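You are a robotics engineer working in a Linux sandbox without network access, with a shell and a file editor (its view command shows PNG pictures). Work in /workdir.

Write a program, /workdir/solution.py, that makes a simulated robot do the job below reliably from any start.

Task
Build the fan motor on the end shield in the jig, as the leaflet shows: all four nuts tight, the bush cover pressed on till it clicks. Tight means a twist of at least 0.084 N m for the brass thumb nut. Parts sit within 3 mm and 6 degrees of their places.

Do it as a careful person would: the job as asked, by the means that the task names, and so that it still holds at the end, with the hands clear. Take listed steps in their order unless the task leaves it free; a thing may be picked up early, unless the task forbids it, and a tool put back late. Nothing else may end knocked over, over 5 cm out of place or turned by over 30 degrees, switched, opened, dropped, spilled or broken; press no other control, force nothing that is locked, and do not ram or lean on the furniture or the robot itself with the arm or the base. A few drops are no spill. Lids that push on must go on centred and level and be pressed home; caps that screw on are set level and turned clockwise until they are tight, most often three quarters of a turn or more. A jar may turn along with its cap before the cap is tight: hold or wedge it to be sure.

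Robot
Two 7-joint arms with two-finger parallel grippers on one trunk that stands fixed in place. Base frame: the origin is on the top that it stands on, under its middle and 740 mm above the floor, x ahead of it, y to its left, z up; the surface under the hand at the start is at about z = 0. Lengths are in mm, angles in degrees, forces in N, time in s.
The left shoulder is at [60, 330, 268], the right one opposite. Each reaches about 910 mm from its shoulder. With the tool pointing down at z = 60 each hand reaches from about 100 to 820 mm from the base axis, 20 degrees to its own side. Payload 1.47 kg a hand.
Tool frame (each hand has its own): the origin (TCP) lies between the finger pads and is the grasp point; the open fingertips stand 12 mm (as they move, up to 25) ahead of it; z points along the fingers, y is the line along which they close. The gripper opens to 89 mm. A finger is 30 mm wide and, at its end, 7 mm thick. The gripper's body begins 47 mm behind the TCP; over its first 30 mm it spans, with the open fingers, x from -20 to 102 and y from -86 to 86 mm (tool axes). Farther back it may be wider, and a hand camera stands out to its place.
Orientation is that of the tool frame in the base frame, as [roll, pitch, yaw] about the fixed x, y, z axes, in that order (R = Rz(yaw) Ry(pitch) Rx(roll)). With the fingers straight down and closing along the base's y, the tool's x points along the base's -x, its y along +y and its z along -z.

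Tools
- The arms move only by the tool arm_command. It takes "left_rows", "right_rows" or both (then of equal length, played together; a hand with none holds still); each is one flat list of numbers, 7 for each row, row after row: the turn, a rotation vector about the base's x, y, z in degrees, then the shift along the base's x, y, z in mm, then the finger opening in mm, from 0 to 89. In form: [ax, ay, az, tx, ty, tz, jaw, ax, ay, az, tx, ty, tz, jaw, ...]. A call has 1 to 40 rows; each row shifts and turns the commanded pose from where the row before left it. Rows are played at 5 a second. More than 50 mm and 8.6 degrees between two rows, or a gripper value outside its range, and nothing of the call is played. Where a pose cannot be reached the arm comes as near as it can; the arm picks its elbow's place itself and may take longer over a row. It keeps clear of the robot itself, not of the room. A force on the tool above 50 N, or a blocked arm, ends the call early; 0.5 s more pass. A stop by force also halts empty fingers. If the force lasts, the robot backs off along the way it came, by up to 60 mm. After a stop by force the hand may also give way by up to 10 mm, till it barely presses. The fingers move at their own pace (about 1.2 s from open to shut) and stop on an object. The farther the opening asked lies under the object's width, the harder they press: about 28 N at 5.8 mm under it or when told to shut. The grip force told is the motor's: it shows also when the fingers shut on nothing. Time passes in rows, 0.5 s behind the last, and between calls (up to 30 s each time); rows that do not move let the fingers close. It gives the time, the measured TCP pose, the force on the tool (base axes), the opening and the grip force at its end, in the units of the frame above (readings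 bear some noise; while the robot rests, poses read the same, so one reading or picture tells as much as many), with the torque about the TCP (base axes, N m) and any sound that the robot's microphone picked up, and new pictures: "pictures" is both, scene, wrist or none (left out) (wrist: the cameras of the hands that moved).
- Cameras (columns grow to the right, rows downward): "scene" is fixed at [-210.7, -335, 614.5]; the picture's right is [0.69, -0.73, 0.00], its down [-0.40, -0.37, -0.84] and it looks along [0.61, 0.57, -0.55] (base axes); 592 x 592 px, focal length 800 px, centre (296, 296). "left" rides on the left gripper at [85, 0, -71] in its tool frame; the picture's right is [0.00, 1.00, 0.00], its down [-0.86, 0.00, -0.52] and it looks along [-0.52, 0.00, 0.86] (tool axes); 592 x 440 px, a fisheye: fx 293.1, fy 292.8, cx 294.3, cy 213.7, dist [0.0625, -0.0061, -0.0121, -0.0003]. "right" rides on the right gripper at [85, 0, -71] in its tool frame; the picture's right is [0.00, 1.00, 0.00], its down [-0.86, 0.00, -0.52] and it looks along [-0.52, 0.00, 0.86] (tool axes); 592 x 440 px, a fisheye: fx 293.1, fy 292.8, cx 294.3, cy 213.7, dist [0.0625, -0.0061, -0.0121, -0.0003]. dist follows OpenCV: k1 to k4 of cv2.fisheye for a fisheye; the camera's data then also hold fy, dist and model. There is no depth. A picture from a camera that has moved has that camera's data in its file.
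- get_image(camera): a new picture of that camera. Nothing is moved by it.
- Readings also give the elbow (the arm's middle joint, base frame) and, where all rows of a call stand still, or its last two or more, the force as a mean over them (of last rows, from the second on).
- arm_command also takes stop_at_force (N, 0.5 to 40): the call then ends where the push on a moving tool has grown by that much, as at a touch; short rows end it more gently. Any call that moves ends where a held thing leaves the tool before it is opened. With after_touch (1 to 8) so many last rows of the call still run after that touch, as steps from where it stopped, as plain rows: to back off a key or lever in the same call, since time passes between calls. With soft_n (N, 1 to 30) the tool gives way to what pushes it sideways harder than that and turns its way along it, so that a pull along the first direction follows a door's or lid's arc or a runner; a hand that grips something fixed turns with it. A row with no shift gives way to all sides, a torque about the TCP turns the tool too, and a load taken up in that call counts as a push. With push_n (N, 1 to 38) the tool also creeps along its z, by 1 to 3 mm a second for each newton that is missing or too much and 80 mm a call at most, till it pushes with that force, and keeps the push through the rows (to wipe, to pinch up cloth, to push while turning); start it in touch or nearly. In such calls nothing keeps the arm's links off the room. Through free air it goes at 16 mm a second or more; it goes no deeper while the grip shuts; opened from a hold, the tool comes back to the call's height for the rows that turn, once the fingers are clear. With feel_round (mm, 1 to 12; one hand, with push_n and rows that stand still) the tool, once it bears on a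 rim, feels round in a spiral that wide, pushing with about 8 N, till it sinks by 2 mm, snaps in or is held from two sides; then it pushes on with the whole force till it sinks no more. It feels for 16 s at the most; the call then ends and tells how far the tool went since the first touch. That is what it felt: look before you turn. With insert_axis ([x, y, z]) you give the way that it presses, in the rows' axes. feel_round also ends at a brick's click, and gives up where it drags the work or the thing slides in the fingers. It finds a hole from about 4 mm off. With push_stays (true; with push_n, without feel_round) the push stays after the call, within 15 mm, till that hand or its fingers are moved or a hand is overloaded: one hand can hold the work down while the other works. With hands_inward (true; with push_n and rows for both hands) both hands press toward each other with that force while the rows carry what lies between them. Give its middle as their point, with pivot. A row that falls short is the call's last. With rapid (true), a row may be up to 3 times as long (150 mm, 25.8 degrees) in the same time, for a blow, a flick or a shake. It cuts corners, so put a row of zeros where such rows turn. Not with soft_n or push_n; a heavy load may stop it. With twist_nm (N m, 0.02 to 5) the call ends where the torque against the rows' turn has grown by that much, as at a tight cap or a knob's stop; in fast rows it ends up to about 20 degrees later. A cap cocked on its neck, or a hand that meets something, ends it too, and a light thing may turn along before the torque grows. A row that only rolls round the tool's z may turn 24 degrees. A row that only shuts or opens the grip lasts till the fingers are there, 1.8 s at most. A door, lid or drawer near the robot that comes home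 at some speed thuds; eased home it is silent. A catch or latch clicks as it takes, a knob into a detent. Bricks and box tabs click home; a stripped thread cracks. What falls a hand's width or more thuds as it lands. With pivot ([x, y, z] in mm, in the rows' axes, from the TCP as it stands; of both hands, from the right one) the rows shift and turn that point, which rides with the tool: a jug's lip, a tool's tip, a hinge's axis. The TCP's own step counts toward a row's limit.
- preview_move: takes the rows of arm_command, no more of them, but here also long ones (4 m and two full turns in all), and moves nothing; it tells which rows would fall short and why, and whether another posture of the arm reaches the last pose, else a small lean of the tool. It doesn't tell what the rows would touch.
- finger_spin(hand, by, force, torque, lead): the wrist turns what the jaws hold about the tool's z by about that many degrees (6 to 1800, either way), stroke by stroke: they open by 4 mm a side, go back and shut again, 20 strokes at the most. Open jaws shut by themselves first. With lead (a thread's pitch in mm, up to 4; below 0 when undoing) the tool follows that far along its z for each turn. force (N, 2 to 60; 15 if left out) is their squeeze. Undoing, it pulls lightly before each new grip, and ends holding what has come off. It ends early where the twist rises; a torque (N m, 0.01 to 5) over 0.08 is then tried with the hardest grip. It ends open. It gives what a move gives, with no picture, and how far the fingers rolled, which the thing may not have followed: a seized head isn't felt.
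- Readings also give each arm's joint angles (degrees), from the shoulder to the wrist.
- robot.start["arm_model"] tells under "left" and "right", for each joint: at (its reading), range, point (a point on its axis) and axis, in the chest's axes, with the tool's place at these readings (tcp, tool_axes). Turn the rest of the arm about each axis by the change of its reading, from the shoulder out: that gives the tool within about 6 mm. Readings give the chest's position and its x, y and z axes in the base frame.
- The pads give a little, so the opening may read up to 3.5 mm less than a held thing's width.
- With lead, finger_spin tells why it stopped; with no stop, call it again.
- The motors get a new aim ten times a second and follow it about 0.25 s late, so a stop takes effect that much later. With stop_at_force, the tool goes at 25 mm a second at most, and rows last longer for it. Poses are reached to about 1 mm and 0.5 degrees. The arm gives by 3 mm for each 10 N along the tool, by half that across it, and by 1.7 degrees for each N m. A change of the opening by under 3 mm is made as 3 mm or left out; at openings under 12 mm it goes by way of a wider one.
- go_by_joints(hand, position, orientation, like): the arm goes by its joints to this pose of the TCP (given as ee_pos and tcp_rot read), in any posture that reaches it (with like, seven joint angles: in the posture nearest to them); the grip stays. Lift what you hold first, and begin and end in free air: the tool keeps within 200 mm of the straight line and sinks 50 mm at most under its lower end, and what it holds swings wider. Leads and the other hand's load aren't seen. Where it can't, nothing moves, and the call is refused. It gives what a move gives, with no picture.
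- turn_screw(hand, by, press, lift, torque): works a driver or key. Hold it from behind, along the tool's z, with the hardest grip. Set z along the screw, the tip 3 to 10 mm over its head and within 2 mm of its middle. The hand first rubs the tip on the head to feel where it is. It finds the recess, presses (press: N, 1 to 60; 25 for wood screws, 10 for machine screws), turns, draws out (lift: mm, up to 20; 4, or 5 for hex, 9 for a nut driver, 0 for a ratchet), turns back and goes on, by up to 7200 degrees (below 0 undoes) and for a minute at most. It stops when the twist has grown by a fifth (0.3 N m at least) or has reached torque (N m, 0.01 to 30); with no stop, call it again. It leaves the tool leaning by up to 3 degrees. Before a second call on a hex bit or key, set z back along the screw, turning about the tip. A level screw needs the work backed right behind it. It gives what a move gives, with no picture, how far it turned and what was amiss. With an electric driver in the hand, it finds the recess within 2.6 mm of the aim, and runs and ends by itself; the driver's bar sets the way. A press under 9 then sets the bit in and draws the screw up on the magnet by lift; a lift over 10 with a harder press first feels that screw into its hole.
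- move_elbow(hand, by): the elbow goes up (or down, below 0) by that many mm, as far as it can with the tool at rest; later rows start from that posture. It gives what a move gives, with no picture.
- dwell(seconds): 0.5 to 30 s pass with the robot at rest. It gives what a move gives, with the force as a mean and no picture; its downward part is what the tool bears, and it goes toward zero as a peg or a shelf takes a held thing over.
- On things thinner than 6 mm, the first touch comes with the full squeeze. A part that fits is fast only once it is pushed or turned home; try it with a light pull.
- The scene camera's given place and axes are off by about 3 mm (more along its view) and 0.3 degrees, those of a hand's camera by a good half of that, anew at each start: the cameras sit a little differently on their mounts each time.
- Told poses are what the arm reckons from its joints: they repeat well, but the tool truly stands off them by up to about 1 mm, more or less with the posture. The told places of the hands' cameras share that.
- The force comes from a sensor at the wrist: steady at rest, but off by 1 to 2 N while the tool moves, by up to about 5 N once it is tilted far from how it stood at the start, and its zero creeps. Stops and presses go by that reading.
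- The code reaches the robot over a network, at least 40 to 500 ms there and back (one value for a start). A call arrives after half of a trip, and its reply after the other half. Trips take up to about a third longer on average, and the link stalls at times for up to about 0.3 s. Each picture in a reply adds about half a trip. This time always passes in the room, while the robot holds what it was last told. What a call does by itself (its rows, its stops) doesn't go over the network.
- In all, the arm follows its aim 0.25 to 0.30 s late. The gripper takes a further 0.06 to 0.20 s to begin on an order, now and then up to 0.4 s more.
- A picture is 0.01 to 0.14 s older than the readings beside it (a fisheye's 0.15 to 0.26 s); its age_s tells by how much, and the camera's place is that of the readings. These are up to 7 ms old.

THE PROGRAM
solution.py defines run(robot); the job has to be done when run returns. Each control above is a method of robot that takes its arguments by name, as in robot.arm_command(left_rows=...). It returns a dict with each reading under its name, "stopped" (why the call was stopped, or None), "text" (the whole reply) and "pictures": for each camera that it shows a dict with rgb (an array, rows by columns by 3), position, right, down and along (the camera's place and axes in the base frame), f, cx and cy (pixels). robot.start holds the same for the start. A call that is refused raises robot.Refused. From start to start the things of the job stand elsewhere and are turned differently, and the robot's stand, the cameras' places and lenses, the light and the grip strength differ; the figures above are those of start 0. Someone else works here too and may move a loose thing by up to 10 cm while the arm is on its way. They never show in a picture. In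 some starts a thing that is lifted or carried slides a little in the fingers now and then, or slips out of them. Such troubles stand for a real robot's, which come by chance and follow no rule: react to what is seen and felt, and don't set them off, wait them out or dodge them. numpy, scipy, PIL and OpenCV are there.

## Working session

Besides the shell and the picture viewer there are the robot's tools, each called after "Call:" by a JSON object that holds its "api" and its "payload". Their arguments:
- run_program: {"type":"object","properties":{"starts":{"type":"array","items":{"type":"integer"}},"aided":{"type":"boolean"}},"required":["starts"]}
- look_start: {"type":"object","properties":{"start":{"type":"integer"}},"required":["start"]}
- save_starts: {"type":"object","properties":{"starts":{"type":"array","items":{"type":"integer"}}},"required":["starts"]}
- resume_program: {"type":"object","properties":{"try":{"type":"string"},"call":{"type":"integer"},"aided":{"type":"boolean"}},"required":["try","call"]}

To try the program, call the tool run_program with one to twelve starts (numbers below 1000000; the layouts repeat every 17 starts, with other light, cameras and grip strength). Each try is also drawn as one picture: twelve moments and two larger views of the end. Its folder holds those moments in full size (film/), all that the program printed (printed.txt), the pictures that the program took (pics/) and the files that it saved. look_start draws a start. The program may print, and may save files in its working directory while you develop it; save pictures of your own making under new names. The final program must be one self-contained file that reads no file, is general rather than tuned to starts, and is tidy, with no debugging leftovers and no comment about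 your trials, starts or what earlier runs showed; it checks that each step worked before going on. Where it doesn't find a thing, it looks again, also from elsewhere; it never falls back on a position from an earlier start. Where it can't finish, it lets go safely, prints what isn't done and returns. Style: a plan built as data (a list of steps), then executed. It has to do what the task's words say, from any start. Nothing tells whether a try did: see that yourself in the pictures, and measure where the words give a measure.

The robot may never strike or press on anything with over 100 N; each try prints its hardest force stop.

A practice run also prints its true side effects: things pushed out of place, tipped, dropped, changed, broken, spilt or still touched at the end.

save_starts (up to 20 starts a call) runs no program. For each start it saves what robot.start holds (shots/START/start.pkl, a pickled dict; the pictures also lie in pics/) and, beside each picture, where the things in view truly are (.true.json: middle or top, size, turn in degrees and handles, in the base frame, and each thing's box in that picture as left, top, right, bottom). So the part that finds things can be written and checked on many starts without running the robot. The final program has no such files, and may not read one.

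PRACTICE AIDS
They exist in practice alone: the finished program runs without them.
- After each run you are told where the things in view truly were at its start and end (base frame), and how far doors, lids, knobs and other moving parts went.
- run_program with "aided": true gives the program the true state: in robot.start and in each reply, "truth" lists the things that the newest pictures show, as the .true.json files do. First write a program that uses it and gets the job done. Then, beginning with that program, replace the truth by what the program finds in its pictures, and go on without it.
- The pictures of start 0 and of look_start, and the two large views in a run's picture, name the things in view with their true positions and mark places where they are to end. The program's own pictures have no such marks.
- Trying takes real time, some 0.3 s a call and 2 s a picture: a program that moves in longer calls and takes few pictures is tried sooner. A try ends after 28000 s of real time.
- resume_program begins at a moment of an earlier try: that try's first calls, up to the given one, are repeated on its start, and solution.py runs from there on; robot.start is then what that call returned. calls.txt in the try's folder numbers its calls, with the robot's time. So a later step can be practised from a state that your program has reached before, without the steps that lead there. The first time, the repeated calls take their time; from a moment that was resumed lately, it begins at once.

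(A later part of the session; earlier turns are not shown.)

```bash
cd /workdir; cat src/a_geometry.py src/b_models.py
```

```text
"""Builds the fan motor on the end shield in the jig, step by step as the leaflet shows.

Lengths are in mm, angles in degrees, forces in N. A pose is a 4 x 4 matrix. The hand cameras
find the jig and the parts by matching their models; touch tells whether a part has gone home.
"""
from contextlib import suppress
from dataclasses import dataclass, replace
from functools import cached_property, lru_cache
from itertools import islice, pairwise, product
from operator import itemgetter

import cv2
import numpy as np
from numpy.linalg import inv, norm
from scipy.spatial.transform import Rotation, Slerp


class Trouble(Exception):
    """Something did not go as planned; the step may be tried again."""


class Impasse(Exception):
    """A part is in the motor but not home; the job cannot go on."""


# ---------------------------------------------------------------- poses and solids

def frame(shift=(0, 0, 0), turn=(0, 0, 0)):
    pose = np.eye(4)
    pose[:3, :3] = Rotation.from_rotvec(turn, degrees=True).as_matrix()
    pose[:3, 3] = shift
    return pose


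def raised(pose, height):
    return frame((0, 0, height)) @ pose


def hand_pose(point, facing, lean=0):
    """Fingers down, with the camera on the side of that bearing. A lean raises the camera."""
    return frame(point, (0, 0, facing)) @ frame(turn=(180, 0, 0)) @ frame(turn=(0, lean, 0))


def apply(pose, points):
    return np.asarray(points, float) @ pose[:3, :3].T + pose[:3, 3]


def unit(vector):
    return vector / np.maximum(norm(vector, axis=-1, keepdims=True), 1e-9)


def wrap(angle, period=360):
    return (angle + period / 2) % period - period / 2


def bearing(vector):
    return np.degrees(np.arctan2(vector[1], vector[0]))


def heading(angle):
    return np.array([np.cos(np.radians(angle)), np.sin(np.radians(angle)), 0])


def corner(one, other, opposite):
    """The angle between two sides of a triangle."""
    return np.degrees(np.arccos(np.clip((one ** 2 + other ** 2 - opposite ** 2) / (2 * one * other), -1, 1)))


def apart(one, other):
    """The level distance between two poses."""
    return norm(one[:2, 3] - other[:2, 3])


def turn_between(one, other):
    return np.degrees(Rotation.from_matrix(one[:3, :3].T @ other[:3, :3]).magnitude())


def stride(one, other):
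    """About how far the outermost part of a hand goes from one pose to the other."""
    return norm(one[:3, 3] - other[:3, 3]) + 2 * turn_between(one, other)


def glide(poses, step):
    """The same way, in even steps of that length and 8 degrees at the most."""
    turns = Rotation.from_matrix([pose[:3, :3] for pose in poses])
    points = np.array([pose[:3, 3] for pose in poses])
    times = np.cumsum([0] + [max(norm(a[:3, 3] - b[:3, 3]) / step, turn_between(a, b) / 8, 1e-6)
                             for a, b in pairwise(poses)])
    ticks = np.linspace(0, times[-1], int(np.ceil(times[-1])) + 1)
    points = np.transpose([np.interp(ticks, times, axis) for axis in points.T])
    return list(map(frame, points, Slerp(times, turns)(ticks).as_rotvec(degrees=True)))


def line(start, end):
    return np.linspace(start, end, int(np.clip(norm(np.subtract(end, start)) / 1.5, 2, 30)) + 1)


@dataclass(frozen=True)
class Round:
    """A cylinder along z, maybe with a bore. One without height is only a ring to look for."""
    radius: float
    low: float
    high: float
    x: float = 0
    y: float = 0
    bore: float = 0

    def shifted(self, x, y, z):
        return replace(self, x=self.x + x, y=self.y + y, low=self.low + z, high=self.high + z)

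    def at(self, angle, radius, height):
        return np.stack(np.broadcast_arrays(self.x + radius * np.cos(angle),
                                            self.y + radius * np.sin(angle), height), -1)

    def edges(self, eye):
        rings = {(radius, height) for radius in (self.radius, self.bore) if radius
                 for height in (self.low, self.high)}
        edges = [self.at(np.linspace(0, 2 * np.pi, int(np.clip(4 * radius, 10, 60))), radius, height)
                 for radius, height in sorted(rings)]
        if self.high > self.low:
            way = eye[:2] - (self.x, self.y)
            spread = np.arccos(self.radius / max(norm(way), self.radius))
            for angle in np.arctan2(way[1], way[0]) + np.array([spread, -spread]):
                edges.append(line(self.at(angle, self.radius, self.low), self.at(angle, self.radius, self.high)))
        return edges

    def crossing(self, start, way, grow):
        """For which t the lines start + t * way enter and leave."""
        offset = start[..., :2] - (self.x, self.y)
        square = (way[..., :2] ** 2).sum(-1)
        middle = -(offset * way[..., :2]).sum(-1) / square
        half = np.sqrt(np.maximum(middle ** 2 - ((offset ** 2).sum(-1) - (self.radius + grow) ** 2) / square, 0))
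        low, high = ((level - start[..., 2]) / way[..., 2] for level in (self.low - grow, self.high + grow))
        half = half * (self.high > self.low)
        return np.maximum(middle - half, np.minimum(low, high)), np.minimum(middle + half, np.maximum(low, high))

    def distance(self, points):
        side = np.hypot(points[..., 0] - self.x, points[..., 1] - self.y) - self.radius
        end = np.maximum(self.low - points[..., 2], points[..., 2] - self.high)
        return np.hypot(np.maximum(side, 0), np.maximum(end, 0)) + np.minimum(np.maximum(side, end), 0)


@dataclass(frozen=True)
class Block:
    """A box, given by its range along each axis."""
    x: tuple
    y: tuple
    z: tuple

    def shifted(self, *by):
        return Block(*((low + shift, high + shift) for (low, high), shift in zip((self.x, self.y, self.z), by)))

    def edges(self, eye):
        corners = list(product(self.x, self.y, self.z))
        return [line(a, b) for a, b in product(corners, corners) if a < b and np.not_equal(a, b).sum() == 1]

    def crossing(self, start, way, grow):
        low, high = np.transpose([self.x, self.y, self.z])
        near, far = (low - grow - start) / way, (high + grow - start) / way
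        return np.minimum(near, far).max(-1), np.maximum(near, far).min(-1)

    def distance(self, points):
        low, high = np.transpose([self.x, self.y, self.z])
        beyond = np.maximum(low - points, points - high)
        return norm(np.maximum(beyond, 0), axis=-1) + np.minimum(beyond.max(-1), 0)


@lru_cache(maxsize=None)
def wireframe(shape):
    return np.vstack([edge[::2] for solid in shape for edge in solid.edges(np.array([1e4, 0, 0]))])


@dataclass(frozen=True, eq=False)
class Body:
    """A tuple of solids at a pose."""
    shape: tuple
    pose: np.ndarray

    def moved(self, by):
        return replace(self, pose=by @ self.pose)

    @cached_property
    def points(self):
        return apply(self.pose, wireframe(self.shape))

    @cached_property
    def bounds(self):
        return self.points.min(0), self.points.max(0)

    @property
    def middle(self):
        points = wireframe(self.shape)
        return apply(self.pose, (points.min(0) + points.max(0)) / 2)

    def outline(self, eye):
        """Points on the edges that face the eye, and the way that the edges run there."""
        edges = [apply(self.pose, edge) for solid in self.shape for edge in solid.edges(apply(inv(self.pose), eye))]
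        points = np.vstack([edge[1:-1] for edge in edges])
        tangents = unit(np.vstack([edge[2:] - edge[:-2] for edge in edges]))
        shown = ~self.hides(points, eye)
        return points[shown], tangents[shown]

    def distance(self, points):
        local = apply(inv(self.pose), points)
        return np.min([solid.distance(local) for solid in self.shape], axis=0)

    def clears(self, other, margin):
        for one, two in ((self, other), (other, self)):
            low, high = two.bounds[0] - margin, two.bounds[1] + margin
            if (one.bounds[0] > high).any() or (one.bounds[1] < low).any():
                return True
            near = one.points[((one.points > low) & (one.points < high)).all(1)]
            if len(near) and two.distance(near).min() < margin:
                return False
        return True

    def hides(self, points, eye, grow=-0.15):
        back = inv(self.pose)
        start = apply(back, points)
        way = apply(back, eye) - start
        way[abs(way) < 1e-6] = 1e-6
        hidden = np.zeros(start.shape[:-1], bool)
        for solid in self.shape:
            enter, leave = solid.crossing(start, way, grow)
            hidden |= (enter < leave) & (leave > 0) & (enter < 1)
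        return hidden


# ---------------------------------------------------------------- the hand, the bench and the parts

CAMERA = frame((85, 0, -70.5), (0, -31.15, 0)) @ frame(turn=(0, 0, 90))
WRIST_POINT = (0, 0, -247)
SHOULDER = (0, 0, 268)      # from an arm's base
UPPER_ARM, FOREARM, CRANK = 297.7, 351.2, 76
STUDS = ((-23, -23), (-23, 23), (23, 23), (23, -23))


def reach_of_tips(width):
    """How far the fingertips stand ahead of the TCP."""
    return np.sqrt(55 ** 2 - (width / 2 - 9) ** 2) - 30.04


@lru_cache(maxsize=None)
def hand_shape(width):
    half, tip = width / 2, reach_of_tips(width)
    knuckle = max(60, half + 42)
    finger = [((-15, 15), (half, half + 7), (tip - 40, tip)),
              ((-9, 9), (half, half + 13), (tip - 55, tip - 9)),
              ((-11, 11), (half, half + 26), (tip - 62, tip - 34)),
              ((-11, 11), (half, knuckle), (-80, tip - 50))]
    return (*(Block(x, side, z) for x, y, z in finger for side in (y, (-y[1], -y[0]))),
            Block((-21, 21), (-52, 52), (-80, -47)), Block((-38, 38), (-52, 52), (-165, -80)),
            Block((-55, -30), (-18, 18), (-123, -80)), Block((38, 112), (-17, 17), (-125, -78)),
            Round(50, -290, -165))


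ROBOT = (*(solid for y in (-330, 330) for solid in (Round(64, 0, 16, 60, y), Round(50, 0, 200, 60, y),
                                                    Round(62, 200, 340, 60, y),
                                                    Block((-30, 20), (y - 22, y + 22), (20, 75)))),
         Round(48, 0, 85), Block((-110, 73), (-27, 27), (85, 110)),
         *(Round(32, 110 + 50 * rung, 160 + 50 * rung, -10 - 15 * rung) for rung in range(10)))
JIG = (Block((-54.4, 74.4), (-69.4, 69.4), (0, 20)), Block((-41.6, 41.6), (-41.6, 41.6), (20, 28)),
       *(Round(3.5, 20, 20.5, x, y) for x in (-45, 65) for y in (-60, 60)))
REAR_SHIELD = (Block((35.3, 56.7), (-21.3, 21.3), (24, 34.5)), Round(11.4, 24, 29, bore=8.7),
               *(Round(5, 24, 40.7, x, y) for x, y in STUDS), *(Round(2, 40.7, 95, x, y) for x, y in STUDS))
RACK = (Block((104, 136), (130, 306), (0, 8)), Round(5, 8, 25, 120, 165),
        Round(9, 8, 28, 120, 220), Round(9, 8, 28, 120, 275), Block((-2, 42), (238, 282), (0, 14)))
WALLS = (Block((435, 600), (-900, 900), (0, 900)), Block((-500, 600), (615, 800), (0, 900)),
         Block((-500, 600), (-1000, -860), (0, 900)), Block((150, 435), (-900, -650), (0, 130)))
BEYOND_BENCH = (Block((-900, -365), (-1200, 1200), (-5, 1)),)
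LEAFLET = tuple(Block((10 * rung - 4, 196), (-211, 211), (20 * rung, 20 * rung + 20)) for rung in range(14))


@dataclass(frozen=True, eq=False)
class Part:
    name: str
    shape: tuple            # standing the right way up, with the middle of its foot at the origin
    tone: tuple             # against that of the bench mat
    grip: float             # the height of the fingertips over its foot
    symmetry: int = 0       # the least turn about z that leaves it the same; 0 if it is round
    reversible: bool = False

    @property
    def height(self):
        return max(wireframe(self.shape)[:, 2])

    @lru_cache(maxsize=None)
    def resting(self):
        """For each side that it may rest on, the ways in which it may be turned."""
        sides = [((0, 0, 0), range(0, self.symmetry or 1, 15))]
        if self.height > 10:
            sides.append(((0, 90, 0), range(0, 360, 10 if self.height > 50 else 20)))
        if self.symmetry == 180:
            sides.append(((90, 0, 0), range(0, 180, 15)))
        return [[Thing(self.shape, frame(turn=(0, 0, yaw)) @ frame(turn=tip), self).settled() for yaw in yaws]
                for tip, yaws in sides]


@dataclass(frozen=True, eq=False)
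class Thing(Body):
    part: Part
    ends_known: bool = False

    @property
    def upright(self):
        return self.pose[2, 2] > 0.7

    @property
    def lying(self):
        return abs(self.pose[2, 2]) <= 0.7

    @property
    def on_post(self):
        return self.upright and self.pose[2, 3] > 10

    def flipped(self):
        """The thing with its ends swapped."""
        middle = apply(self.pose, wireframe(self.shape[:1]).mean(0) * (0, 0, 1))
        return self.moved(frame(middle, (0, 0, 180) if self.lying else 180 * self.pose[:3, 0]) @ frame(-middle))

    def twins(self):
        """The thing in each pose that looks the same."""
        if not self.lying:
            return [replace(self, pose=self.pose @ frame(turn=(0, 0, yaw)))
                    for yaw in range(0, 360, self.part.symmetry or 15)]
        either_way = self.part.reversible or self.part is NUT and not self.ends_known
        return [self, self.flipped()] if either_way else [self]

    def settled(self):
        """The thing as it comes to rest on the bench."""
        axis = self.pose[:3, 2]
        normal = np.cross(axis, unit(axis * ((1, 1, 0) if self.lying else (0, 0, 1))))
        turn = unit(normal) * np.degrees(np.arcsin(norm(normal)))
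        thing = self.moved(frame(self.middle, turn) @ frame(-self.middle))
        return thing.moved(frame((0, 0, -thing.bounds[0][2])))


CAPACITOR = Part("capacitor", (Block((-7.5, 7.5), (-17.8, 17.8), (0, 26.5)),
                               *(Block((-0.4, 0.4), (y - 2.4, y + 2.4), (26.5, 31)) for y in (-10, 10))),
                 (-0.55, 0.18, 0.09), 15, 180)
BUSH = Part("bush", (Round(7.7, 0, 12.8, bore=4.8),), (-0.3, 0.42, -0.26), 6.5, reversible=True)
FELT = Part("felt ring", (Round(13.4, 0, 5.9, bore=8.8),), (0.4, 0.27, -0.05), -0.5, reversible=True)
STATOR = Part("stator", (Block((-29, 29), (-29, 29), (8.2, 32.2)), Round(24.5, 0, 40.7, bore=19.6),
                         *(Round(2.65, 32.2, 32.2, x, y) for x, y in STUDS)), (-0.45, 0.43, -0.04), 14, 90)
ROTOR = Part("rotor", (Round(15.2, 13.7, 37.6), Round(3.8, 0, 98.5)), (0, 0.17, 0.13), 80)
SPACER = Part("spacer", (Round(7.3, 0, 11.9, bore=4.6),), (-0.3, -0.08, 0.38), 3, reversible=True)
WASHER = Part("washer", (Round(10.5, 0, 3, bore=4.7),), (-0.1, 0.6, -0.05), -1, reversible=True)
FRONT_SHIELD = Part("front shield", (Block((-29, 29), (-29, 29), (17, 20.3)), Round(11.2, 20.3, 25, bore=9.2),
                                     *(Round(5, 0, 17, x, y) for x, y in STUDS),
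                                     *(Round(2.4, 20.3, 20.3, x, y) for x, y in STUDS)), (0.38, 0.19, 0.13), 13, 90)
NUT = Part("nut", (Round(6.3, 0, 17),), (-0.1, 0.3, -0.42), 7)
COVER = Part("cover", (Round(17, 0, 16.4, bore=5.1),), (-0.5, 0.18, 0.12), 8)
COLLAR = Part("collar", (Round(9, 0, 15.9, bore=4.5),), (0.48, 0.2, 0.09), 4, reversible=True)
RINGS_ON_POSTS = ((WASHER, (120, 165, 20)), (FELT, (120, 220, 20)), (FELT, (120, 275, 20)))
```

```bash
cd /workdir; cat src/c_vision.py
```

```text
# ---------------------------------------------------------------- pictures

TRIALS = np.random.default_rng(0).normal(size=(3000, 6)) * np.linspace(0, 1.3, 3000)[:, None] ** 0.5


def sample(image, pixels, blend=cv2.INTER_LINEAR):
    pixels = np.atleast_2d(pixels).astype(np.float32)
    grid = pixels.reshape(len(pixels), -1, 2)
    values = cv2.remap(image, grid, None, blend, borderMode=cv2.BORDER_REPLICATE)
    return values.reshape(pixels.shape[:-1] + image.shape[2:])


def tone(rgb):
    """Brightness, redness and blueness, all as logarithms."""
    logs = np.log(np.maximum(rgb, 0) + 6)
    return np.stack([logs.mean(-1), logs[..., 0] - logs[..., 1], logs[..., 2] - logs[..., 1]], -1)


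class View:
    """A hand camera's picture, and where it was taken from."""

    def __init__(self, picture, tool, width, mount):
        self.rgb = cv2.GaussianBlur(picture["rgb"].astype(np.float32), (0, 0), 0.7)
        self.focal = np.array([picture["f"], picture["fy"]])
        self.middle = np.array([picture["cx"], picture["cy"]])
        self.lens = np.polynomial.Polynomial([0, 1, *np.c_[np.zeros(4), picture["dist"]].ravel()])
        self.tool, self.width = tool, width
        self.pose = tool @ mount
        self.eye = self.pose[:3, 3]
        self.hand = Body(hand_shape(round(width)), tool)
        self.slopes = [cv2.Sobel(self.rgb, -1, *order, scale=1 / 8) for order in ((1, 0), (0, 1))]

    def project(self, points):
        local = apply(inv(self.pose), points)
        off_axis = np.minimum(np.arctan2(norm(local[..., :2], axis=-1), local[..., 2]), 1.3)
        return self.middle + self.focal * unit(local[..., :2]) * self.lens(off_axis)[..., None]

    def locate(self, pixels, height):
        """Where the rays of these pixels come down to that height."""
        flat = (pixels - self.middle) / self.focal
        angles = np.linspace(0, 1.3, 200)
        off_axis = np.interp(norm(flat, axis=-1, keepdims=True), self.lens(angles), angles)
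        ray = np.concatenate([unit(flat) * np.sin(off_axis), np.cos(off_axis)], -1) @ self.pose[:3, :3].T
        return self.eye + ray * (height - self.eye[2]) / np.minimum(ray[..., 2:], -0.05)

    def shows(self, points, blockers=(), margin=1.5):
        pixels = self.project(points)
        shown = (pixels > 3).all(-1) & (pixels < np.array(self.rgb.shape[1::-1]) - 4).all(-1)
        shown &= norm((pixels - self.middle) / self.focal, axis=-1) < 1.12
        for blocker in blockers:
            shown[shown] = ~blocker.hides(points[shown], self.eye, margin)
        return shown

    @cached_property
    def ground(self):
        """The point of the bench behind every other pixel."""
        rows, columns = np.mgrid[:self.rgb.shape[0]:2, :self.rgb.shape[1]:2]
        return self.locate(np.dstack([columns, rows]) + 0.5, 0)

    def open_ground(self, known):
        """Marks the pixels that show the bench, or something on it other than the known bodies."""
        shown = self.shows(self.ground, [self.hand, *known], 3) & (norm(self.ground - self.eye, axis=-1) < 750)
        return cv2.resize(shown.astype(np.float32), self.rgb.shape[1::-1], interpolation=cv2.INTER_NEAREST)

    def mat_tone(self, ground):
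        away = norm(self.ground - self.tool[:3, 3] * (1, 1, 0), axis=-1) + 1e4 * (ground[::2, ::2] == 0)
        return np.median(tone(self.rgb[::2, ::2][away <= max(250, np.percentile(away, 1))]), axis=0)

    def edges_near(self, pixels, normals, reach):
        """How strong an edge runs across each normal, in half pixels from -reach to reach."""
        spots = pixels[:, None] + np.arange(-reach, reach + 0.1, 0.5)[:, None] * normals[:, None]
        across, down = (sample(slope, spots, cv2.INTER_CUBIC) for slope in self.slopes)
        x, y = normals.T[..., None, None]
        return np.maximum(norm(across * x + down * y, axis=-1) - 0.5 * norm(down * x - across * y, axis=-1), 0)

    def fit(self, body, spread, blockers=(), axes=np.eye(4)):
        """Lays a body's edges on those of the picture. The spread tells how far it may be off along
        and about the axes. Returns the body where it is seen, and the share of its edges found."""
        about = axes.copy()
        about[:3, 3] = body.middle
        spread, state, share = np.array(spread, float), np.zeros(6), 0

        def guess():
            return body.moved(about @ frame(*np.reshape(state * spread, (2, 3))) @ inv(about))

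        for reach in (None, 2.5, 2, 1.5, 1.5):
            points, tangents = guess().outline(self.eye)
            shown = self.shows(points, blockers)
            if shown.sum() < 12:
                return body, 0
            points, tangents = points[shown], tangents[shown]
            pixels = self.project(points)
            normals = unit(self.project(points + 0.1 * tangents) - pixels)[:, ::-1] * (-1, 1)
            pull = np.stack([10 * ((self.project(points + 0.1 * axis) - pixels) * normals).sum(1)
                             for axis in about[:3, :3].T], 1)
            effect = np.c_[pull, np.radians(np.cross(apply(inv(about), points), pull))] * spread
            if reach is None:
                state = self.rough_fit(pixels, normals, effect)
                continue
            offset, trust = self.nearest_edges(pixels, normals, reach)
            step = np.zeros(6)
            for _ in range(6):
                miss = offset - effect @ step
                weight = 3 * trust / (1 + (miss / (0.35 * reach)) ** 2) ** 2
                step += np.linalg.solve(effect.T * weight @ effect + np.eye(6),
                                        effect.T @ (weight * miss) - state - step)
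            state = state + step
            share = np.mean(trust * (abs(offset - effect @ step) < 0.8))
        return guess(), share

    def rough_fit(self, pixels, normals, effect):
        reach = int(np.clip(3 * norm(effect, axis=1).max(), 3, 30))
        strength = self.edges_near(pixels, normals, reach)
        strength = (strength / (cv2.dilate(strength, np.ones((1, 9))) + 2)) ** 2
        places = np.clip(np.rint(2 * (TRIALS @ effect.T + reach)).astype(int), 0, 4 * reach)
        votes = strength[np.arange(len(pixels)), places].mean(1)
        return TRIALS[np.argmax(votes - 0.005 * (TRIALS ** 2 * effect.any(0)).sum(1))]

    def nearest_edges(self, pixels, normals, reach):
        strength = self.edges_near(pixels, normals, reach + 0.5)
        before, here, after = strength[:, :-2], strength[:, 1:-1], strength[:, 2:]
        offsets = np.arange(-reach, reach + 0.1, 0.5)
        peaks = here * (here >= before) * (here > after)
        best = np.arange(len(pixels)), np.argmax(peaks * np.exp(-(offsets / reach) ** 2), axis=1)
        between = 0.25 * (before - after)[best] / np.minimum((before + after - 2 * here)[best], -1e-6)
        return offsets[best[1]] + np.clip(between, -0.25, 0.25), peaks[best] ** 2 / (peaks[best] ** 2 + 9)


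class Search:
    """What a picture shows on the bench besides the known bodies."""

    def __init__(self, view, known):
        self.view = view
        self.ground = view.open_ground(known)
        self.mat = view.mat_tone(self.ground)
        bright, red, blue = np.moveaxis(tone(cv2.GaussianBlur(view.rgb, (0, 0), 0.6)) - self.mat, -1, 0)
        other = (np.hypot(red, blue) > 0.125) | (bright < -0.85) | (bright > 0.55)
        other = cv2.morphologyEx((other * self.ground).astype(np.uint8), cv2.MORPH_CLOSE, np.ones((2, 2)))
        outlines = cv2.findContours(other, cv2.RETR_EXTERNAL, cv2.CHAIN_APPROX_NONE)[0]
        self.things = cv2.drawContours(other, outlines, -1, 1, cv2.FILLED) * self.ground

    def blobs(self):
        """The middle and the half width, in pixels, of each thick spot."""
        depth = cv2.GaussianBlur(cv2.distanceTransform(self.things.astype(np.uint8), cv2.DIST_L2, 5), (0, 0), 1)
        while depth.max() > 1.6:
            row, column = np.unravel_index(depth.argmax(), depth.shape)
            yield np.array([column, row]), depth[row, column]
            cv2.circle(depth, (int(column), int(row)), int(1.4 * depth[row, column] + 2), 0, cv2.FILLED)

    def match(self, body, slack):
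        """Slides a body's picture by up to slack pixels. Returns how well its top covers a thing with
        nothing round it, the body at that place, and the tone that it covers. Sides are left out, as
        they mirror the mat."""
        solids = [apply(body.pose, wireframe((solid,))) for solid in body.shape]
        pixels = self.view.project(np.vstack(solids))
        corner = np.floor(pixels.min(0)).astype(int) - 6
        size = np.ceil(pixels.max(0)).astype(int) + 7 - corner
        top, whole = np.zeros((2, *size[::-1]), np.float32)
        for points in solids:
            pixels = np.rint(self.view.project(points) - corner).astype(np.int32)
            high = points[:, 2] >= points[:, 2].max() - min(0.55 * np.ptp(points[:, 2]), 9)
            cv2.fillConvexPoly(top, cv2.convexHull(pixels[high]), 1)
            cv2.fillConvexPoly(whole, cv2.convexHull(pixels), 1)
        halo = cv2.dilate(whole, np.ones((9, 9))) - cv2.dilate(whole, np.ones((3, 3)))

        def cut(image, start, extent):
            return cv2.warpAffine(image, np.c_[np.eye(2), -start], tuple(map(int, extent)), flags=cv2.INTER_NEAREST)

        (covered, spilt), (seen, seen_round) = (
            [cv2.matchTemplate(cut(image, corner - slack, size + 2 * slack), mask, cv2.TM_CCORR) / mask.sum()
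             for mask in (top, halo)] for image in (self.things, self.ground))
        scores = covered / np.maximum(seen, 0.3) ** 0.7 - spilt / np.maximum(seen_round, 0.3)
        shift = np.array(np.unravel_index(scores.argmax(), scores.shape)[::-1]) - slack
        weight = top * cut(self.things, corner + shift, size) + 1e-6
        colour = np.tensordot(weight, cut(self.view.rgb, corner + shift, size), 2) / weight.sum()
        middle = body.middle
        place = self.view.locate(self.view.project(middle) + shift, middle[2])
        return scores.max(), body.moved(frame(place - middle)), tone(colour) - self.mat

    def likeness(self, thing, slack):
        score, thing, colour = self.match(thing, slack)
        return score * tone_likeness(colour, thing.part), thing

    def sees(self, thing):
        """The share of a thing that this picture shows."""
        return sample(self.ground, self.view.project(thing.points)).mean()

    def misses(self, thing):
        """Whether the picture shows that a thing is gone from its place."""
        if self.sees(thing) < 0.85:
            return False
        score, _, colour = self.match(thing, 6)
        return score < 0.15 or tone_likeness(colour, thing.part) < 0.07

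    def guesses(self, parts, known):
        """For each blob that is no known thing and each part that it may be, where that part would be."""
        view = self.view
        for pixel, half_width in self.blobs():
            if any(thing.hides(view.locate(pixel, 0), view.eye, 3) for thing in known):
                continue
            patch = cv2.getRectSubPix(view.rgb, (int(1.5 * half_width) + 1,) * 2, pixel.astype(float))
            colour = tone(patch.mean((0, 1))) - self.mat
            size = half_width * norm(view.locate(pixel, 15) - view.eye) / view.focal[0]
            for part in parts:
                expected = np.sort(np.ptp(wireframe(part.shape[:1]), axis=0)[:2])[0] / 2
                if not 0.45 < size / expected < 2.2 or tone_likeness(colour, part) < 0.1:
                    continue
                for ways in part.resting():
                    tries = [self.likeness(self.placed(thing, pixel), 2 + int(half_width / 2)) for thing in ways]
                    chosen = []
                    for score, thing in sorted(tries, key=itemgetter(0), reverse=True):
                        if score > 0.25 and all(turn_between(thing.pose, other) > 25 for other in chosen):
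                            chosen.append(thing.pose)
                            yield view.fit(thing, (2.5, 2.5, 0, 0, 0, 5), [view.hand])
                        if len(chosen) == (5 if part is ROTOR else 1):
                            break

    def placed(self, body, pixel):
        """The body with the top of its first solid at that pixel."""
        points = apply(body.pose, wireframe(body.shape[:1]))
        top = np.append(points[:, :2].mean(0), points[:, 2].max())
        return body.moved(frame(self.view.locate(pixel, top[2]) - top))


def tone_likeness(colour, part):
    return 1 / (1 + norm((colour - part.tone) / (1.1, 0.2, 0.22)) ** 4)


def identify(searches, wanted, known=()):
    """The new things that agree best with all these pictures, for as many wanted parts as are seen."""
    ranked = []
    for search in searches:
        for thing, share in search.guesses(dict.fromkeys(wanted), known):
            witnesses = [other for other in searches if other is search or other.sees(thing) > 0.85]
            score = np.average([other.likeness(thing, 3)[0] for other in witnesses],
                               weights=[norm(other.view.eye - thing.middle) ** -2 for other in witnesses])
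            usual = thing.part is ROTOR or thing.upright != (thing.part is NUT)
            nearness = 1 - norm(search.view.eye - thing.middle) / 3000
            ranked.append((score * (0.25 + share) * nearness * (1 if usual else 0.8), thing))
    wanted, found = list(wanted), []
    for score, thing in sorted(ranked, key=itemgetter(0), reverse=True):
        clear = all(min(other.distance(thing.middle), thing.distance(other.middle)) > 3 for other in (*known, *found))
        if score > 0.3 and thing.part in wanted and clear:
            wanted.remove(thing.part)
            found.append(thing)
    return found


def find_jig(views):
    """The jig's pose: the motor's axis, with x toward the capacitor's pocket."""
    fits = [(0, None)]
    for view in views:
        search = Search(view, [Body(ROBOT, np.eye(4))])
        for pixel, half_width in search.blobs():
            if not 40 < half_width * norm(view.locate(pixel, 20) - view.eye) / view.focal[0] < 90:
                continue
            jigs = [Body(JIG[:1], frame(turn=(0, 0, yaw))) for yaw in range(0, 90, 6)]
            score, jig, _ = max((search.match(search.placed(jig, pixel), 15) for jig in jigs), key=itemgetter(0))
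            for yaw in range(0, 360, 90) if score > 0.5 else ():
                pose = jig.pose @ frame((10, 0, 0), (0, 0, yaw)) @ frame((-10, 0, 0))
                body, share = view.fit(Body(JIG + REAR_SHIELD, pose), (5, 5, 0, 0, 0, 3), [view.hand])
                fits.append((share * search.sees(body), body.pose))
    share, pose = max(fits, key=itemgetter(0))
    return pose if share > 0.4 else None


def find_leaflet(views, jig):
    """The pose of the middle of the leaflet's lower edge, where its pale sheet meets the mat."""
    sheet = [(0.5 * z, y, z) for z in (3, 8) for y in range(-203, 204, 29)]
    sheet += [(0.5 * z, y, z) for z in (5, 15, 25) for y in (-205, 205)]
    mat = [(-4, y, 0) for y in range(-203, 204, 29)] + [(x, y, 0) for x in (0, 5, 10) for y in (-218, 218)]
    maps = []
    for view in views:
        search = Search(view, [Body(ROBOT, np.eye(4)), Body(JIG + RACK + WALLS, jig)])
        bright, red, _ = np.moveaxis(tone(view.rgb) - search.mat, -1, 0)
        pale = np.clip(np.minimum(bright / 0.4, red / 0.15), 0, 1) * 2 - 1
        maps.append(np.dstack([pale * search.ground, search.ground]).astype(np.float32))
    pose, score = jig, 0
    for grid in ((range(120, 290, 5), range(-200, 201, 40), range(-14, 15, 2)),
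                 (range(-6, 7, 2), range(-80, 81, 4), range(-2, 3))):
        poses = [pose @ frame((x, y, 0), (0, 0, yaw)) for x, y, yaw in product(*grid)]
        points = np.array([apply(option, sheet + mat) for option in poses])
        votes = sum(sample(image, view.project(points)) for view, image in zip(views, maps))
        scores = (votes[..., 0] / (votes[..., 1] + 0.3) * np.repeat([1, -1], [len(sheet), len(mat)])).mean(1)
        pose, score = poses[scores.argmax()], scores.max()
    return pose if score > 0.4 else None


def examine(view, thing, expected):
    """Tries each way in which a thing may rest about there on a close picture, and favours the expected one.
    Returns the thing as it is seen, and how well."""
    def refined(guess, favour):
        for spread in (3, 1):
            guess, share = view.fit(guess, (spread, spread, 0, 0, 0, 2 * spread), [view.hand])
        return guess, favour * share * ((2 + shading(view, guess)) / 3 if thing.part is NUT and share else 1)

    pixel = view.project(thing.middle)
    others = [thing, *(way.moved(frame(view.locate(pixel, way.middle[2]) - way.middle))
                       for ways in thing.part.resting() for way in ways)]
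    tries = [refined(expected, 1.1), *(refined(other, 1) for other in others if not expected.on_post)]
    return max(tries, key=itemgetter(1))


def shading(view, nut):
    """How well the bright spots on a nut are those that face up; its other faces mirror the dark mat."""
    pixels = view.project(nut.points)
    pixels = np.dstack(np.meshgrid(*np.linspace(pixels.min(0), pixels.max(0), 30).T)).reshape(-1, 2)
    rays = view.locate(pixels, 0) - view.eye
    enter, leave = nut.shape[0].crossing(apply(inv(nut.pose), view.eye), rays @ nut.pose[:3, :3], -0.5)
    points = (view.eye + rays * enter[:, None])[enter < leave]
    upward = nut.distance(points + (0, 0, 0.05)) - nut.distance(points)
    return np.corrcoef(upward, tone(sample(view.rgb, pixels[enter < leave]))[:, 0])[0, 1]


def hollowness(view, nut):
    """How much darker than the rest of it the middle of the end is that is taken for a nut's top."""
    nut, _ = view.fit(nut, (0.7, 0.7, 0, 0, 0, 2), [view.hand])
    x, y = np.mgrid[-4.5:4.6:0.5, -4.5:4.6:0.5].reshape(2, -1)
    x, y = x[np.hypot(x, y) < 4.6], y[np.hypot(x, y) < 4.6]
    bright = tone(sample(view.rgb, view.project(apply(nut.pose, np.c_[x, y, 0 * x + nut.part.height]))))[:, 0]
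    return np.median(bright) - np.percentile(bright[np.hypot(x, y) < 2.6], 15)
```

```bash
cd /workdir; ls; ls dev; cat dev/lg.sh dev/wrap.py dev/build.sh; ls runs 2>/dev/null | tail; ls tries 2>/dev/null | tail
```

```text
dev
pics
runs
shots
solution.py
src
start0
T.py
a.png
b.png
base.py
build.sh
c.png
cal.pkl
calL0.pkl
dry.py
e1.py
e10.py
e11.py
e2.py
e3.py
e4.py
e5.py
e6.py
e7.py
e8.py
e9.py
ed.py
kin.py
leaf0.png
leaf1.png
leaf2.png
lg.sh
lib0.py
lib1.py
lib2.py
m1.py
m2.py
m3.py
m4.py
n1.pkl
n2.pkl
o1.txt
o2.txt
plan.py
probe1.py
probe2.py
retight.py
sc0.png
sc1.png
sc2.png
show.sh
src_015
src_017
t1.py
t10.py
t11.py
t12.py
t13.py
t14.py
t15.py
t16.py
t17.py
t18.py
t19.py
t2.py
t3.py
t4.py
t5.py
t6.py
t7.py
t8.py
t9.py
t_col.py
truth.py
v1.py
vis0.py
viz.py
wrap.py
x0.py
#!/bin/bash
# lg.sh run start from to [brief]
f=$(ls -d /workdir/runs/$1_start$2)/log.txt
awk -v a=$3 -v b=$4 '/^STEP/{s=$2} s>=a&&s<=b' $f | grep -v "preview" | { [ -n "$5" ] && grep -E -v "^  \. " || grep -E -v "^  \. .*e-?[0-9]+/-?[0-9]+$|^   fit .* \[ *-?0\. +-?0\. +-?0\.\] turn 0.0" ; } | sed 's/the [a-z]* tool went since the first touch//; s/stopped in row [0-9]* ([a-z]* hand)//; s/; the commanded pose is now the measured one//; s/it sank and bears again, or is held from two sides/SANK/; s/ax\[-\?0.0, -\?0.0, 1.0\]/up/g; s/<run_path>.Trouble: //' | cut -c1-${W:-185}


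# ======== development wrapper ========
import pickle as _pk, hashlib as _hl, time as _tm, traceback as _tb
np.set_printoptions(precision=1, suppress=True, linewidth=250)
_LOG = open('log.txt', 'w'); _META = open('meta.pkl', 'wb'); _T0 = _tm.time()
_N = {'bronze bush':BUSH,'wound stator':STATOR,'cage rotor':ROTOR,'blue spacer':SPACER,'front end shield':FRONT_SHIELD,'white shaft collar':COLLAR,'box capacitor':CAPACITOR,'brass thumb nut':NUT,'black bush cover':COVER,'felt oil ring':FELT,'red fibre washer':WASHER}
class _S: n = 0; truth = None; job = None; clock = 0; tag = ''; step = -1
def log(*a): print(*a, file=_LOG, flush=True)
def _save(**k): _pk.dump(k, _META); _META.flush()
def _d(t): return f'{t.part.name}@{t.middle} ax{t.pose[:3,2].round(2).tolist()} yaw{bearing(t.pose[:3,0]):.0f}'
def _true(t):
    c = [x for x in _S.truth or [] if _N.get(x['name']) is t.part]
    return min(c, key=lambda x: norm(x['centre'] - t.middle)) if c else None
def _ts(t):
    x = _true(t); return '' if not x else f"TRUE {x['centre']} yaw {x['yaw']} tilt {x['tilt']} z {x['foot_top_z']}"
def _aside(o, h):
    b = np.array([60, 330 if h == 'left' else -330, 0]); w = o[h+'_ee_pos'] + Rotation.from_euler('xyz', o[h+'_tcp_rot'], degrees=True).apply((0, 0, -247))
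    return np.cross(unit((w - b) * (1, 1, 0)), o[h+'_elbow'] - b)[2]
class _Proxy:
    def __init__(s, r): s.r = r; s.start = r.start; s.Refused = r.Refused
    def __getattr__(s, name):
        def call(**kw):
            try: o = getattr(s.r, name)(**kw)
            except s.Refused as e: log('  REFUSED', name, e); raise
            finally: _S.n += 1
            h = kw.get('hand') or ('left' if 'left_rows' in kw else 'right'); rows = kw.get(h + '_rows', [])
            ex = [l[:230] for l in o['text'].split('\n') if not l.startswith(('left_', 'right_', 'chest', 'clock', 'left joints', 'right joints', 'truth', 'head pan', 'hardest press', 'stops so far'))]
            ex = ['TOUCH' if 'as was asked' in l else l for l in ex]
            if name == 'preview_move':
                if 'every row' not in o['text']: log('  .', _S.n, 'preview', h[0], ex)
                return o
            if o.get('pictures'): _S.truth = o.get('truth')
            _S.clock = o['clock']; opt = {k: v for k, v in kw.items() if 'rows' not in k and k not in ('hand', 'like', 'orientation', 'position')}
            log('  .', _S.n, f"{o['clock']:.0f}s", h[0], name if name != 'arm_command' else f'{len(rows)//7}r j{rows[-1]:.0f}', *(f'{k[:7]}={v}' for k, v in opt.items()), np.array(o[h+'_ee_pos']), 'F', np.array(o[h+'_contact_force']), 'w', o[h+'_width'], o[h+'_finger_force'], 'e%.0f/%.0f' % (o[h+'_joint angles'][2], _aside(o, h)), *ex, *(['OFF', np.round(kw['like']), np.round(o[h+'_joint angles'])] if 'like' in kw and max(abs(np.subtract(kw['like'], o[h+'_joint angles']))) > 8 else []))
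            return o
        return call
def _trace(cls, name, before=None, after=None):
    f = getattr(cls, name)
    def g(*a, **k):
        old = _S.tag
        if cls is Job and name != 'check_load': _S.tag = name
        try:
            if before: before(*a, **k)
            r = f(*a, **k)
            if after: after(r, *a, **k)
            return r
        finally: _S.tag = old
    setattr(cls, name, g)
def _state(job):
    b = job.bench
    return b and dict(jig=b.motor.pose, leaflet=b.room[-1].pose, room_jig=b.room[len(ROBOT)].pose, loose=[(t.part.name, t.pose, t.ends_known) for t in b.loose], step=len(PLAN) - len(b.unfitted), mounts=[a.mount for a in job.arms], homes=[a.home for a in job.arms], jaws=[a.jaw for a in job.arms])
def _shot(r, arm):
    _save(kind='shot', n=_S.n, tag=_S.tag, md5=_hl.md5(r[0]['rgb'].tobytes()).hexdigest(), cam={k: v for k, v in r[0].items() if k != 'rgb'}, tool=r[1], w=r[2], mount=arm.mount, hand=arm.name, truth=_S.truth, state=_state(_S.job), load=arm.hold and (arm.hold.load.part.name, arm.hold.load.pose, arm.hold.width))
_trace(Arm, 'shoot', after=_shot)
def _init(r, job, robot): _S.job = job
_trace(Job, '__init__', after=_init)
def _fit(job, step):
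    st = _state(job); log(f"STEP {st['step']} {step.part.name} call {_S.n} t {_S.clock:.0f} real {_tm.time()-_T0:.0f}"); _save(kind='step', n=_S.n, state=st)
_trace(Job, 'fit', before=_fit)
_trace(Job, 'survey', after=lambda r, job, *a: log('SURVEY jig', job.bench.motor.pose[:3, 3], round(bearing(job.bench.motor.pose[:3, 0]), 1), 'missing', [p.name for p in job.bench.missing()]))
_trace(Job, 'find'); _trace(Job, 'fetch'); _trace(Job, 'set_down')
_trace(Job, 'take', before=lambda job, t, m: log(' TAKE', m.arm.name[0], 'use' if m.hold.useful else 'SHIFT', _d(t), m.arm.stance(m.grasp).round(), '>', m.arm.stance(m.release).round()))
_trace(Bench, 'inspect', after=lambda r, b, v, t: log(' INSPECT', _d(t), '->', r and _d(r), 'score %.2f' % _S.score, _ts(r or t)))
def _cl(job, arm): _S.before = arm.hold.load
_trace(Job, 'check_load', before=_cl, after=lambda r, job, arm, *a: arm.hold and log(' LOAD shift', arm.hold.load.middle - _S.before.middle, 'lean %.1f' % arm.hold.upright_lean, _d(arm.load), _ts(arm.load)))
_trace(Job, 'insert', after=lambda r, job, arm, rel, step: log(' INSERTED height %.1f' % job.height(arm, step), 'off', apply(inv(job.bench.motor.pose), arm.load.pose[:3, 3]) - step.seat))
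def _vf(r, view, body, *a, **k):
    if _S.tag in ('insert', 'set_down') or _S.tag == 'survey' and a[0][2] == 2: log('   fit', getattr(getattr(body, 'part', None), 'name', len(body.shape)), 'share %.2f' % r[1], r[0].middle - body.middle, 'turn %.1f' % turn_between(r[0].pose, body.pose))
_ex = examine
def examine(*a):
    r = _ex(*a); _S.score = r[1]; return r
_trace(Arm, 'calibrate', after=lambda r, arm, *a: log('CAL', arm.name, arm.mount[:3, 3] - CAMERA[:3, 3]))
_trace(View, 'fit', after=_vf)
def _after(r, job, step):
    if AIDED_CHECK and _S.truth is not None:
        arm = max(job.arms, key=lambda a: stride(a.pose, a.home)); _S.tag = 'after'; arm.look()
        log(' AFTER', step.part.name, apply(job.bench.motor.pose, step.seat), _ts(Thing(step.part.shape, job.bench.motor.pose @ frame(step.seat), step.part)))
_trace(Job, 'fit', after=_after)
def _err(name):
    f = getattr(Job, name)
    def g(*a):
        try: return f(*a)
        except BaseException as e: log(' TROUBLE', name, e); raise
    setattr(Job, name, g)
_err('fit'); _err('recover'); _err('survey')
_soe = hollowness
def hollowness(view, nut):
    r = _soe(view, nut); x = _true(nut)
    t = None if not x else x['tilt'] > 90 if nut.upright else bool(heading(x['yaw']) @ nut.pose[:3, 2] > 0)
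    log(' OPEN_END %.2f' % r, 'true', t); _save(kind='nut', n=_S.n, pose=nut.pose, said=r, true=t)
    return r
_run = run
def run(robot):
    try: _run(_Proxy(robot))
    except BaseException:
        log(_tb.format_exc()); print(_tb.format_exc()[-300:])
    log(f'END t {_S.clock:.0f} real {_tm.time()-_T0:.0f}')
#!/bin/bash
# build.sh [final | flags...]
cd /workdir; python3 - "$@" <<'PY'
import sys,glob
s='\n\n\n'.join(open(f).read().strip('\n') for f in sorted(glob.glob('src/*.py')))+'\n'
if sys.argv[1:]!=['final']:
    s+='\nAIDED_CHECK=NUT_TRUTH=False\n'+open('dev/wrap.py').read()
    for a in sys.argv[1:]: s+=(open(a).read() if a.endswith('.py') else a)+'\n'
compile(s,'solution.py','exec'); open('solution.py','w').write(s); print(len(s.split('\n')),'lines')
PY
020_start105
020_start108
020_start117
020_start86
020_start88
020_start91
020_start92
020_start96
020_start97
020_start98
```

```bash
cd /workdir; cat runs/020_start98/log.txt | cut -c1-330 | tail -60; cat runs/020_start98/printed.txt
```

```text
  . 692 1393s r go_by_joints [ 380.5 -421.2  267.2] F [-0.5 -0.5  0. ] w 24.8 0.0 e-0/-1
  . 693 1394s r go_by_joints [ 417.3 -135.9  194.7] F [-0.6  0.   0.2] w 24.8 0.1 e1/1
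  . 694 1396s r go_by_joints [201.  129.  121.9] F [-0.2 -0.4 -0.1] w 24.8 0.0 e2/-2
  . 695 1397s r 2r j25 [202.  128.4  72. ] F [ 0.1 -0.2  0. ] w 24.8 0.0 e3/-3
  . 696 1399s r 2r j25 picture=wrist [202.6 128.6  71.8] F [-0.3 -0.3 -0.4] w 24.8 0.1 e3/-4
 INSPECT nut@[202.6 128.7   8.5] ax[0.0, 0.0, 1.0] yaw0 -> nut@[202.6 129.2   8.5] ax[0.0, 0.0, 1.0] yaw0 score 0.76 TRUE [202.0, 129.0, 9.0] yaw 142.0 tilt 0 z [0.0, 17.0]
 TAKE r use nut@[202.6 129.2   8.5] ax[0.0, 0.0, 1.0] yaw0 [ 73. 481.  32. -13.   0.] > [ 56. 385. 116.  34.   0.]
  . 700 1403s r 11r j25 stop_at=5 [202.8 129.2  32.6] F [-0.2 -0.2  0. ] w 24.8 0.1 e3/-5
  . 701 1404s r 2r j25 picture=wrist [202.8 129.2  32.7] F [-0.1 -0.4 -0.3] w 24.8 0.1 e3/-5
 OPEN_END 0.06 true False
  . 702 1405s r 1r j0 [202.8 129.2  32.7] F [-0.1 -0.3  0. ] w 12.8 27.7 e3/-5
  . 703 1406s r 3r j0 [202.8 129.2  32.7] F [ 0.  -0.4 -0.3] w 12.8 27.7 e3/-5
  . 704 1408s r 6r j0 [202.3 128.4  72.7] F [ 0.  -0.1 -0.3] w 12.8 27.6 e3/-4
  . 706 1410s r 3r j0 [202.1 127.1 172.4] F [ 0.   0.  -0.4] w 12.8 27.9 e5/-2
  . 707 1411s r go_by_joints [273.  -25.9 177.5] F [-0.1 -0.2 -0.4] w 12.8 28.1 e0/-0
  . 708 1412s r 2r j0 picture=wrist [273.1 -25.8 177.7] F [-0.2  0.1 -0.1] w 12.8 28.4 e0/-0
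   fit nut share 0.40 [ 0.1 -0.  -0.1] turn 0.0
 LOAD shift [0. 0. 0.] lean 0.0 nut@[273.1 -25.9 153.5] ax[-0.0, -0.0, 1.0] yaw0 TRUE [273.0, -27.0, 154.0] yaw 171.0 tilt 0 z [145.0, 162.0]
   fit 44 share 0.64 [-0.2  0.3  0. ] turn 0.2
  . 709 1413s r 1r j0 [272.8  -8.5 177.4] F [-0.1 -0.3  0.1] w 12.8 27.8 e1/1
  . 710 1416s r 10r j0 stop_at=4 [272.9  -8.7 132. ] F [ 0.1  0.  -0.2] w 12.8 28.3 e1/0
  . 711 1418s r 12r j0 stop_at=4 [272.6  -8.7 120.7] F [-0.1 -0.1  0.6] w 12.8 28.0 e2/0 TOUCH
 INSERTED height 4.0 off [-0.2  0.2  4. ]
  . 712 1479s r finger_spin by=1800 lead=0.7 torque=0.12 [272.6  -9.5 117.7] F [ 0.2 -0.1 -0.3] w 20.0 0.1 e33/20 fingers rolled: 1090.0 strokes: 7
  . 713 1556s r finger_spin by=1800 lead=0.7 torque=0.12 [272.7 -10.  114.4] F [ 0.  -0.3 -0.3] w 20.0 0.1 e33/20 fingers rolled: 1031.0 strokes: 8 stopped: the twist at the wrist rose to the torque asked for
  . 714 1558s r 7r j20 [272.3 -10.  169.9] F [ 0.1 -0.5 -0.4] w 20.0 0.0 e31/38
  . 715 1559s r 2r j20 picture=wrist [272.5 -10.  170. ] F [-0.1 -0.2 -0.5] w 20.0 0.1 e31/38
 AFTER nut [272.9  -9.1  84. ] TRUE [273.0, -9.0, 92.0] yaw 160.0 tilt 0 z [84.0, 101.0]
STEP 12 bush call 715 t 1559 real 3526
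  . 717 1562s r go_by_joints [ 382.  -338.9  255.2] F [ 0.2 -0.2 -0.3] w 20.0 0.1 e-0/-0
  . 718 1564s r go_by_joints [ 189.8 -553.7  339.9] F [-0.3  0.   0. ] w 20.0 0.1 e-1/-7
  . 719 1566s r 1r j20 [ 190.  -555.1  340. ] F [-0.2 -0.2 -0.2] w 20.0 0.1 e-1/-6
  . 722 1568s l 1r j27 [285.7 459.8 340.5] F [ 0.1 -0.2  0.9] w 27.6 0.1 e-1/4
  . 724 1570s l go_by_joints [270.8 328.2 248.2] F [ 0.2 -0.3  0.9] w 27.6 0.0 e0/-0
  . 725 1571s l go_by_joints [197.9 247.8 156.3] F [-0.5 -0.1  0.2] w 27.6 0.1 e1/-3
  . 726 1573s l go_by_joints [114.  232.4  64.5] F [-0.9 -0.5  0.5] w 27.6 0.2 e-1/3
  . 727 1574s l 2r j27 picture=wrist [114.  232.4  64.3] F [-0.7 -0.5  0.6] w 27.6 0.0 e-1/3
 INSPECT bush@[ 99.  257.    6.4] ax[0.0, 0.0, 1.0] yaw-0 -> bush@[ 99.  257.4   6.4] ax[0.0, 0.0, 1.0] yaw-0 score 0.68 TRUE [100.0, 256.0, 7.0] yaw 40.0 tilt 0 z [0.0, 13.0]
  . 728 preview l ["left hand would fall short: row 34, 35, 36 (row 34: the arm would meet the robot's body; short by 3.0 mm and 0.0 degrees; no clear posture reaches the last pose from here; it does with the tool turned by [6.0, -11.0, -7.0] degrees"]
  . 729 preview l ["left hand would fall short: row 30, 31, 32, 33, 34, 35, 36 (row 30: the arm would meet the robot's body; short by 4.0 mm and 0.0 degrees; no clear posture reaches the last pose from here)"]
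  . 730 preview l ["left hand would fall short: row 32, 33, 34, 35, 36 (row 32: the arm would meet the robot's body; short by 4.0 mm and 0.0 degrees; no clear posture reaches the last pose from here)"]
 TROUBLE fit the bush is out of reach
STEP 12 bush call 730 t 1574 real 3542
 TROUBLE fit the bush is out of reach
STEP 12 bush call 730 t 1574 real 3543
 TROUBLE fit the bush is out of reach
STEP 12 bush call 730 t 1574 real 3544
 TROUBLE fit the bush is out of reach
STEP 12 bush call 730 t 1574 real 3545
 TROUBLE fit the bush is out of reach
STEP 12 bush call 730 t 1574 real 3546
 TROUBLE fit the bush is out of reach
STEP 12 bush call 730 t 1574 real 3547
 TROUBLE fit the bush is out of reach
STEP 12 bush call 730 t 1574 real 3549
 TROUBLE fit the bush is out of reach
  . 732 1586s l go_by_joints [198.4 247.6 156.5] F [-0.5  0.   0.1] w 27.6 0.0 e1/-3
  . 733 1587s l go_by_joints [270.5 328.9 248. ] F [ 0.  -0.6  0.5] w 27.6 0.0 e0/0
  . 734 1589s l go_by_joints [284.6 460.1 339.8] F [-0.4  0.   0.3] w 27.6 0.0 e-1/4
END t 1589 real 3558
Trying again: the nut is not in the fingers.
Trying again: the nut is not in the fingers.
Trying again: the bush is out of reach.
Trying again: the bush is out of reach.
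Trying again: the bush is out of reach.
Trying again: the bush is out of reach.
Trying again: the bush is out of reach.
Trying again: the bush is out of reach.
Trying again: the bush is out of reach.
Stopped: the bush is out of reach. Not fitted: bush, felt ring, cover, collar.
```

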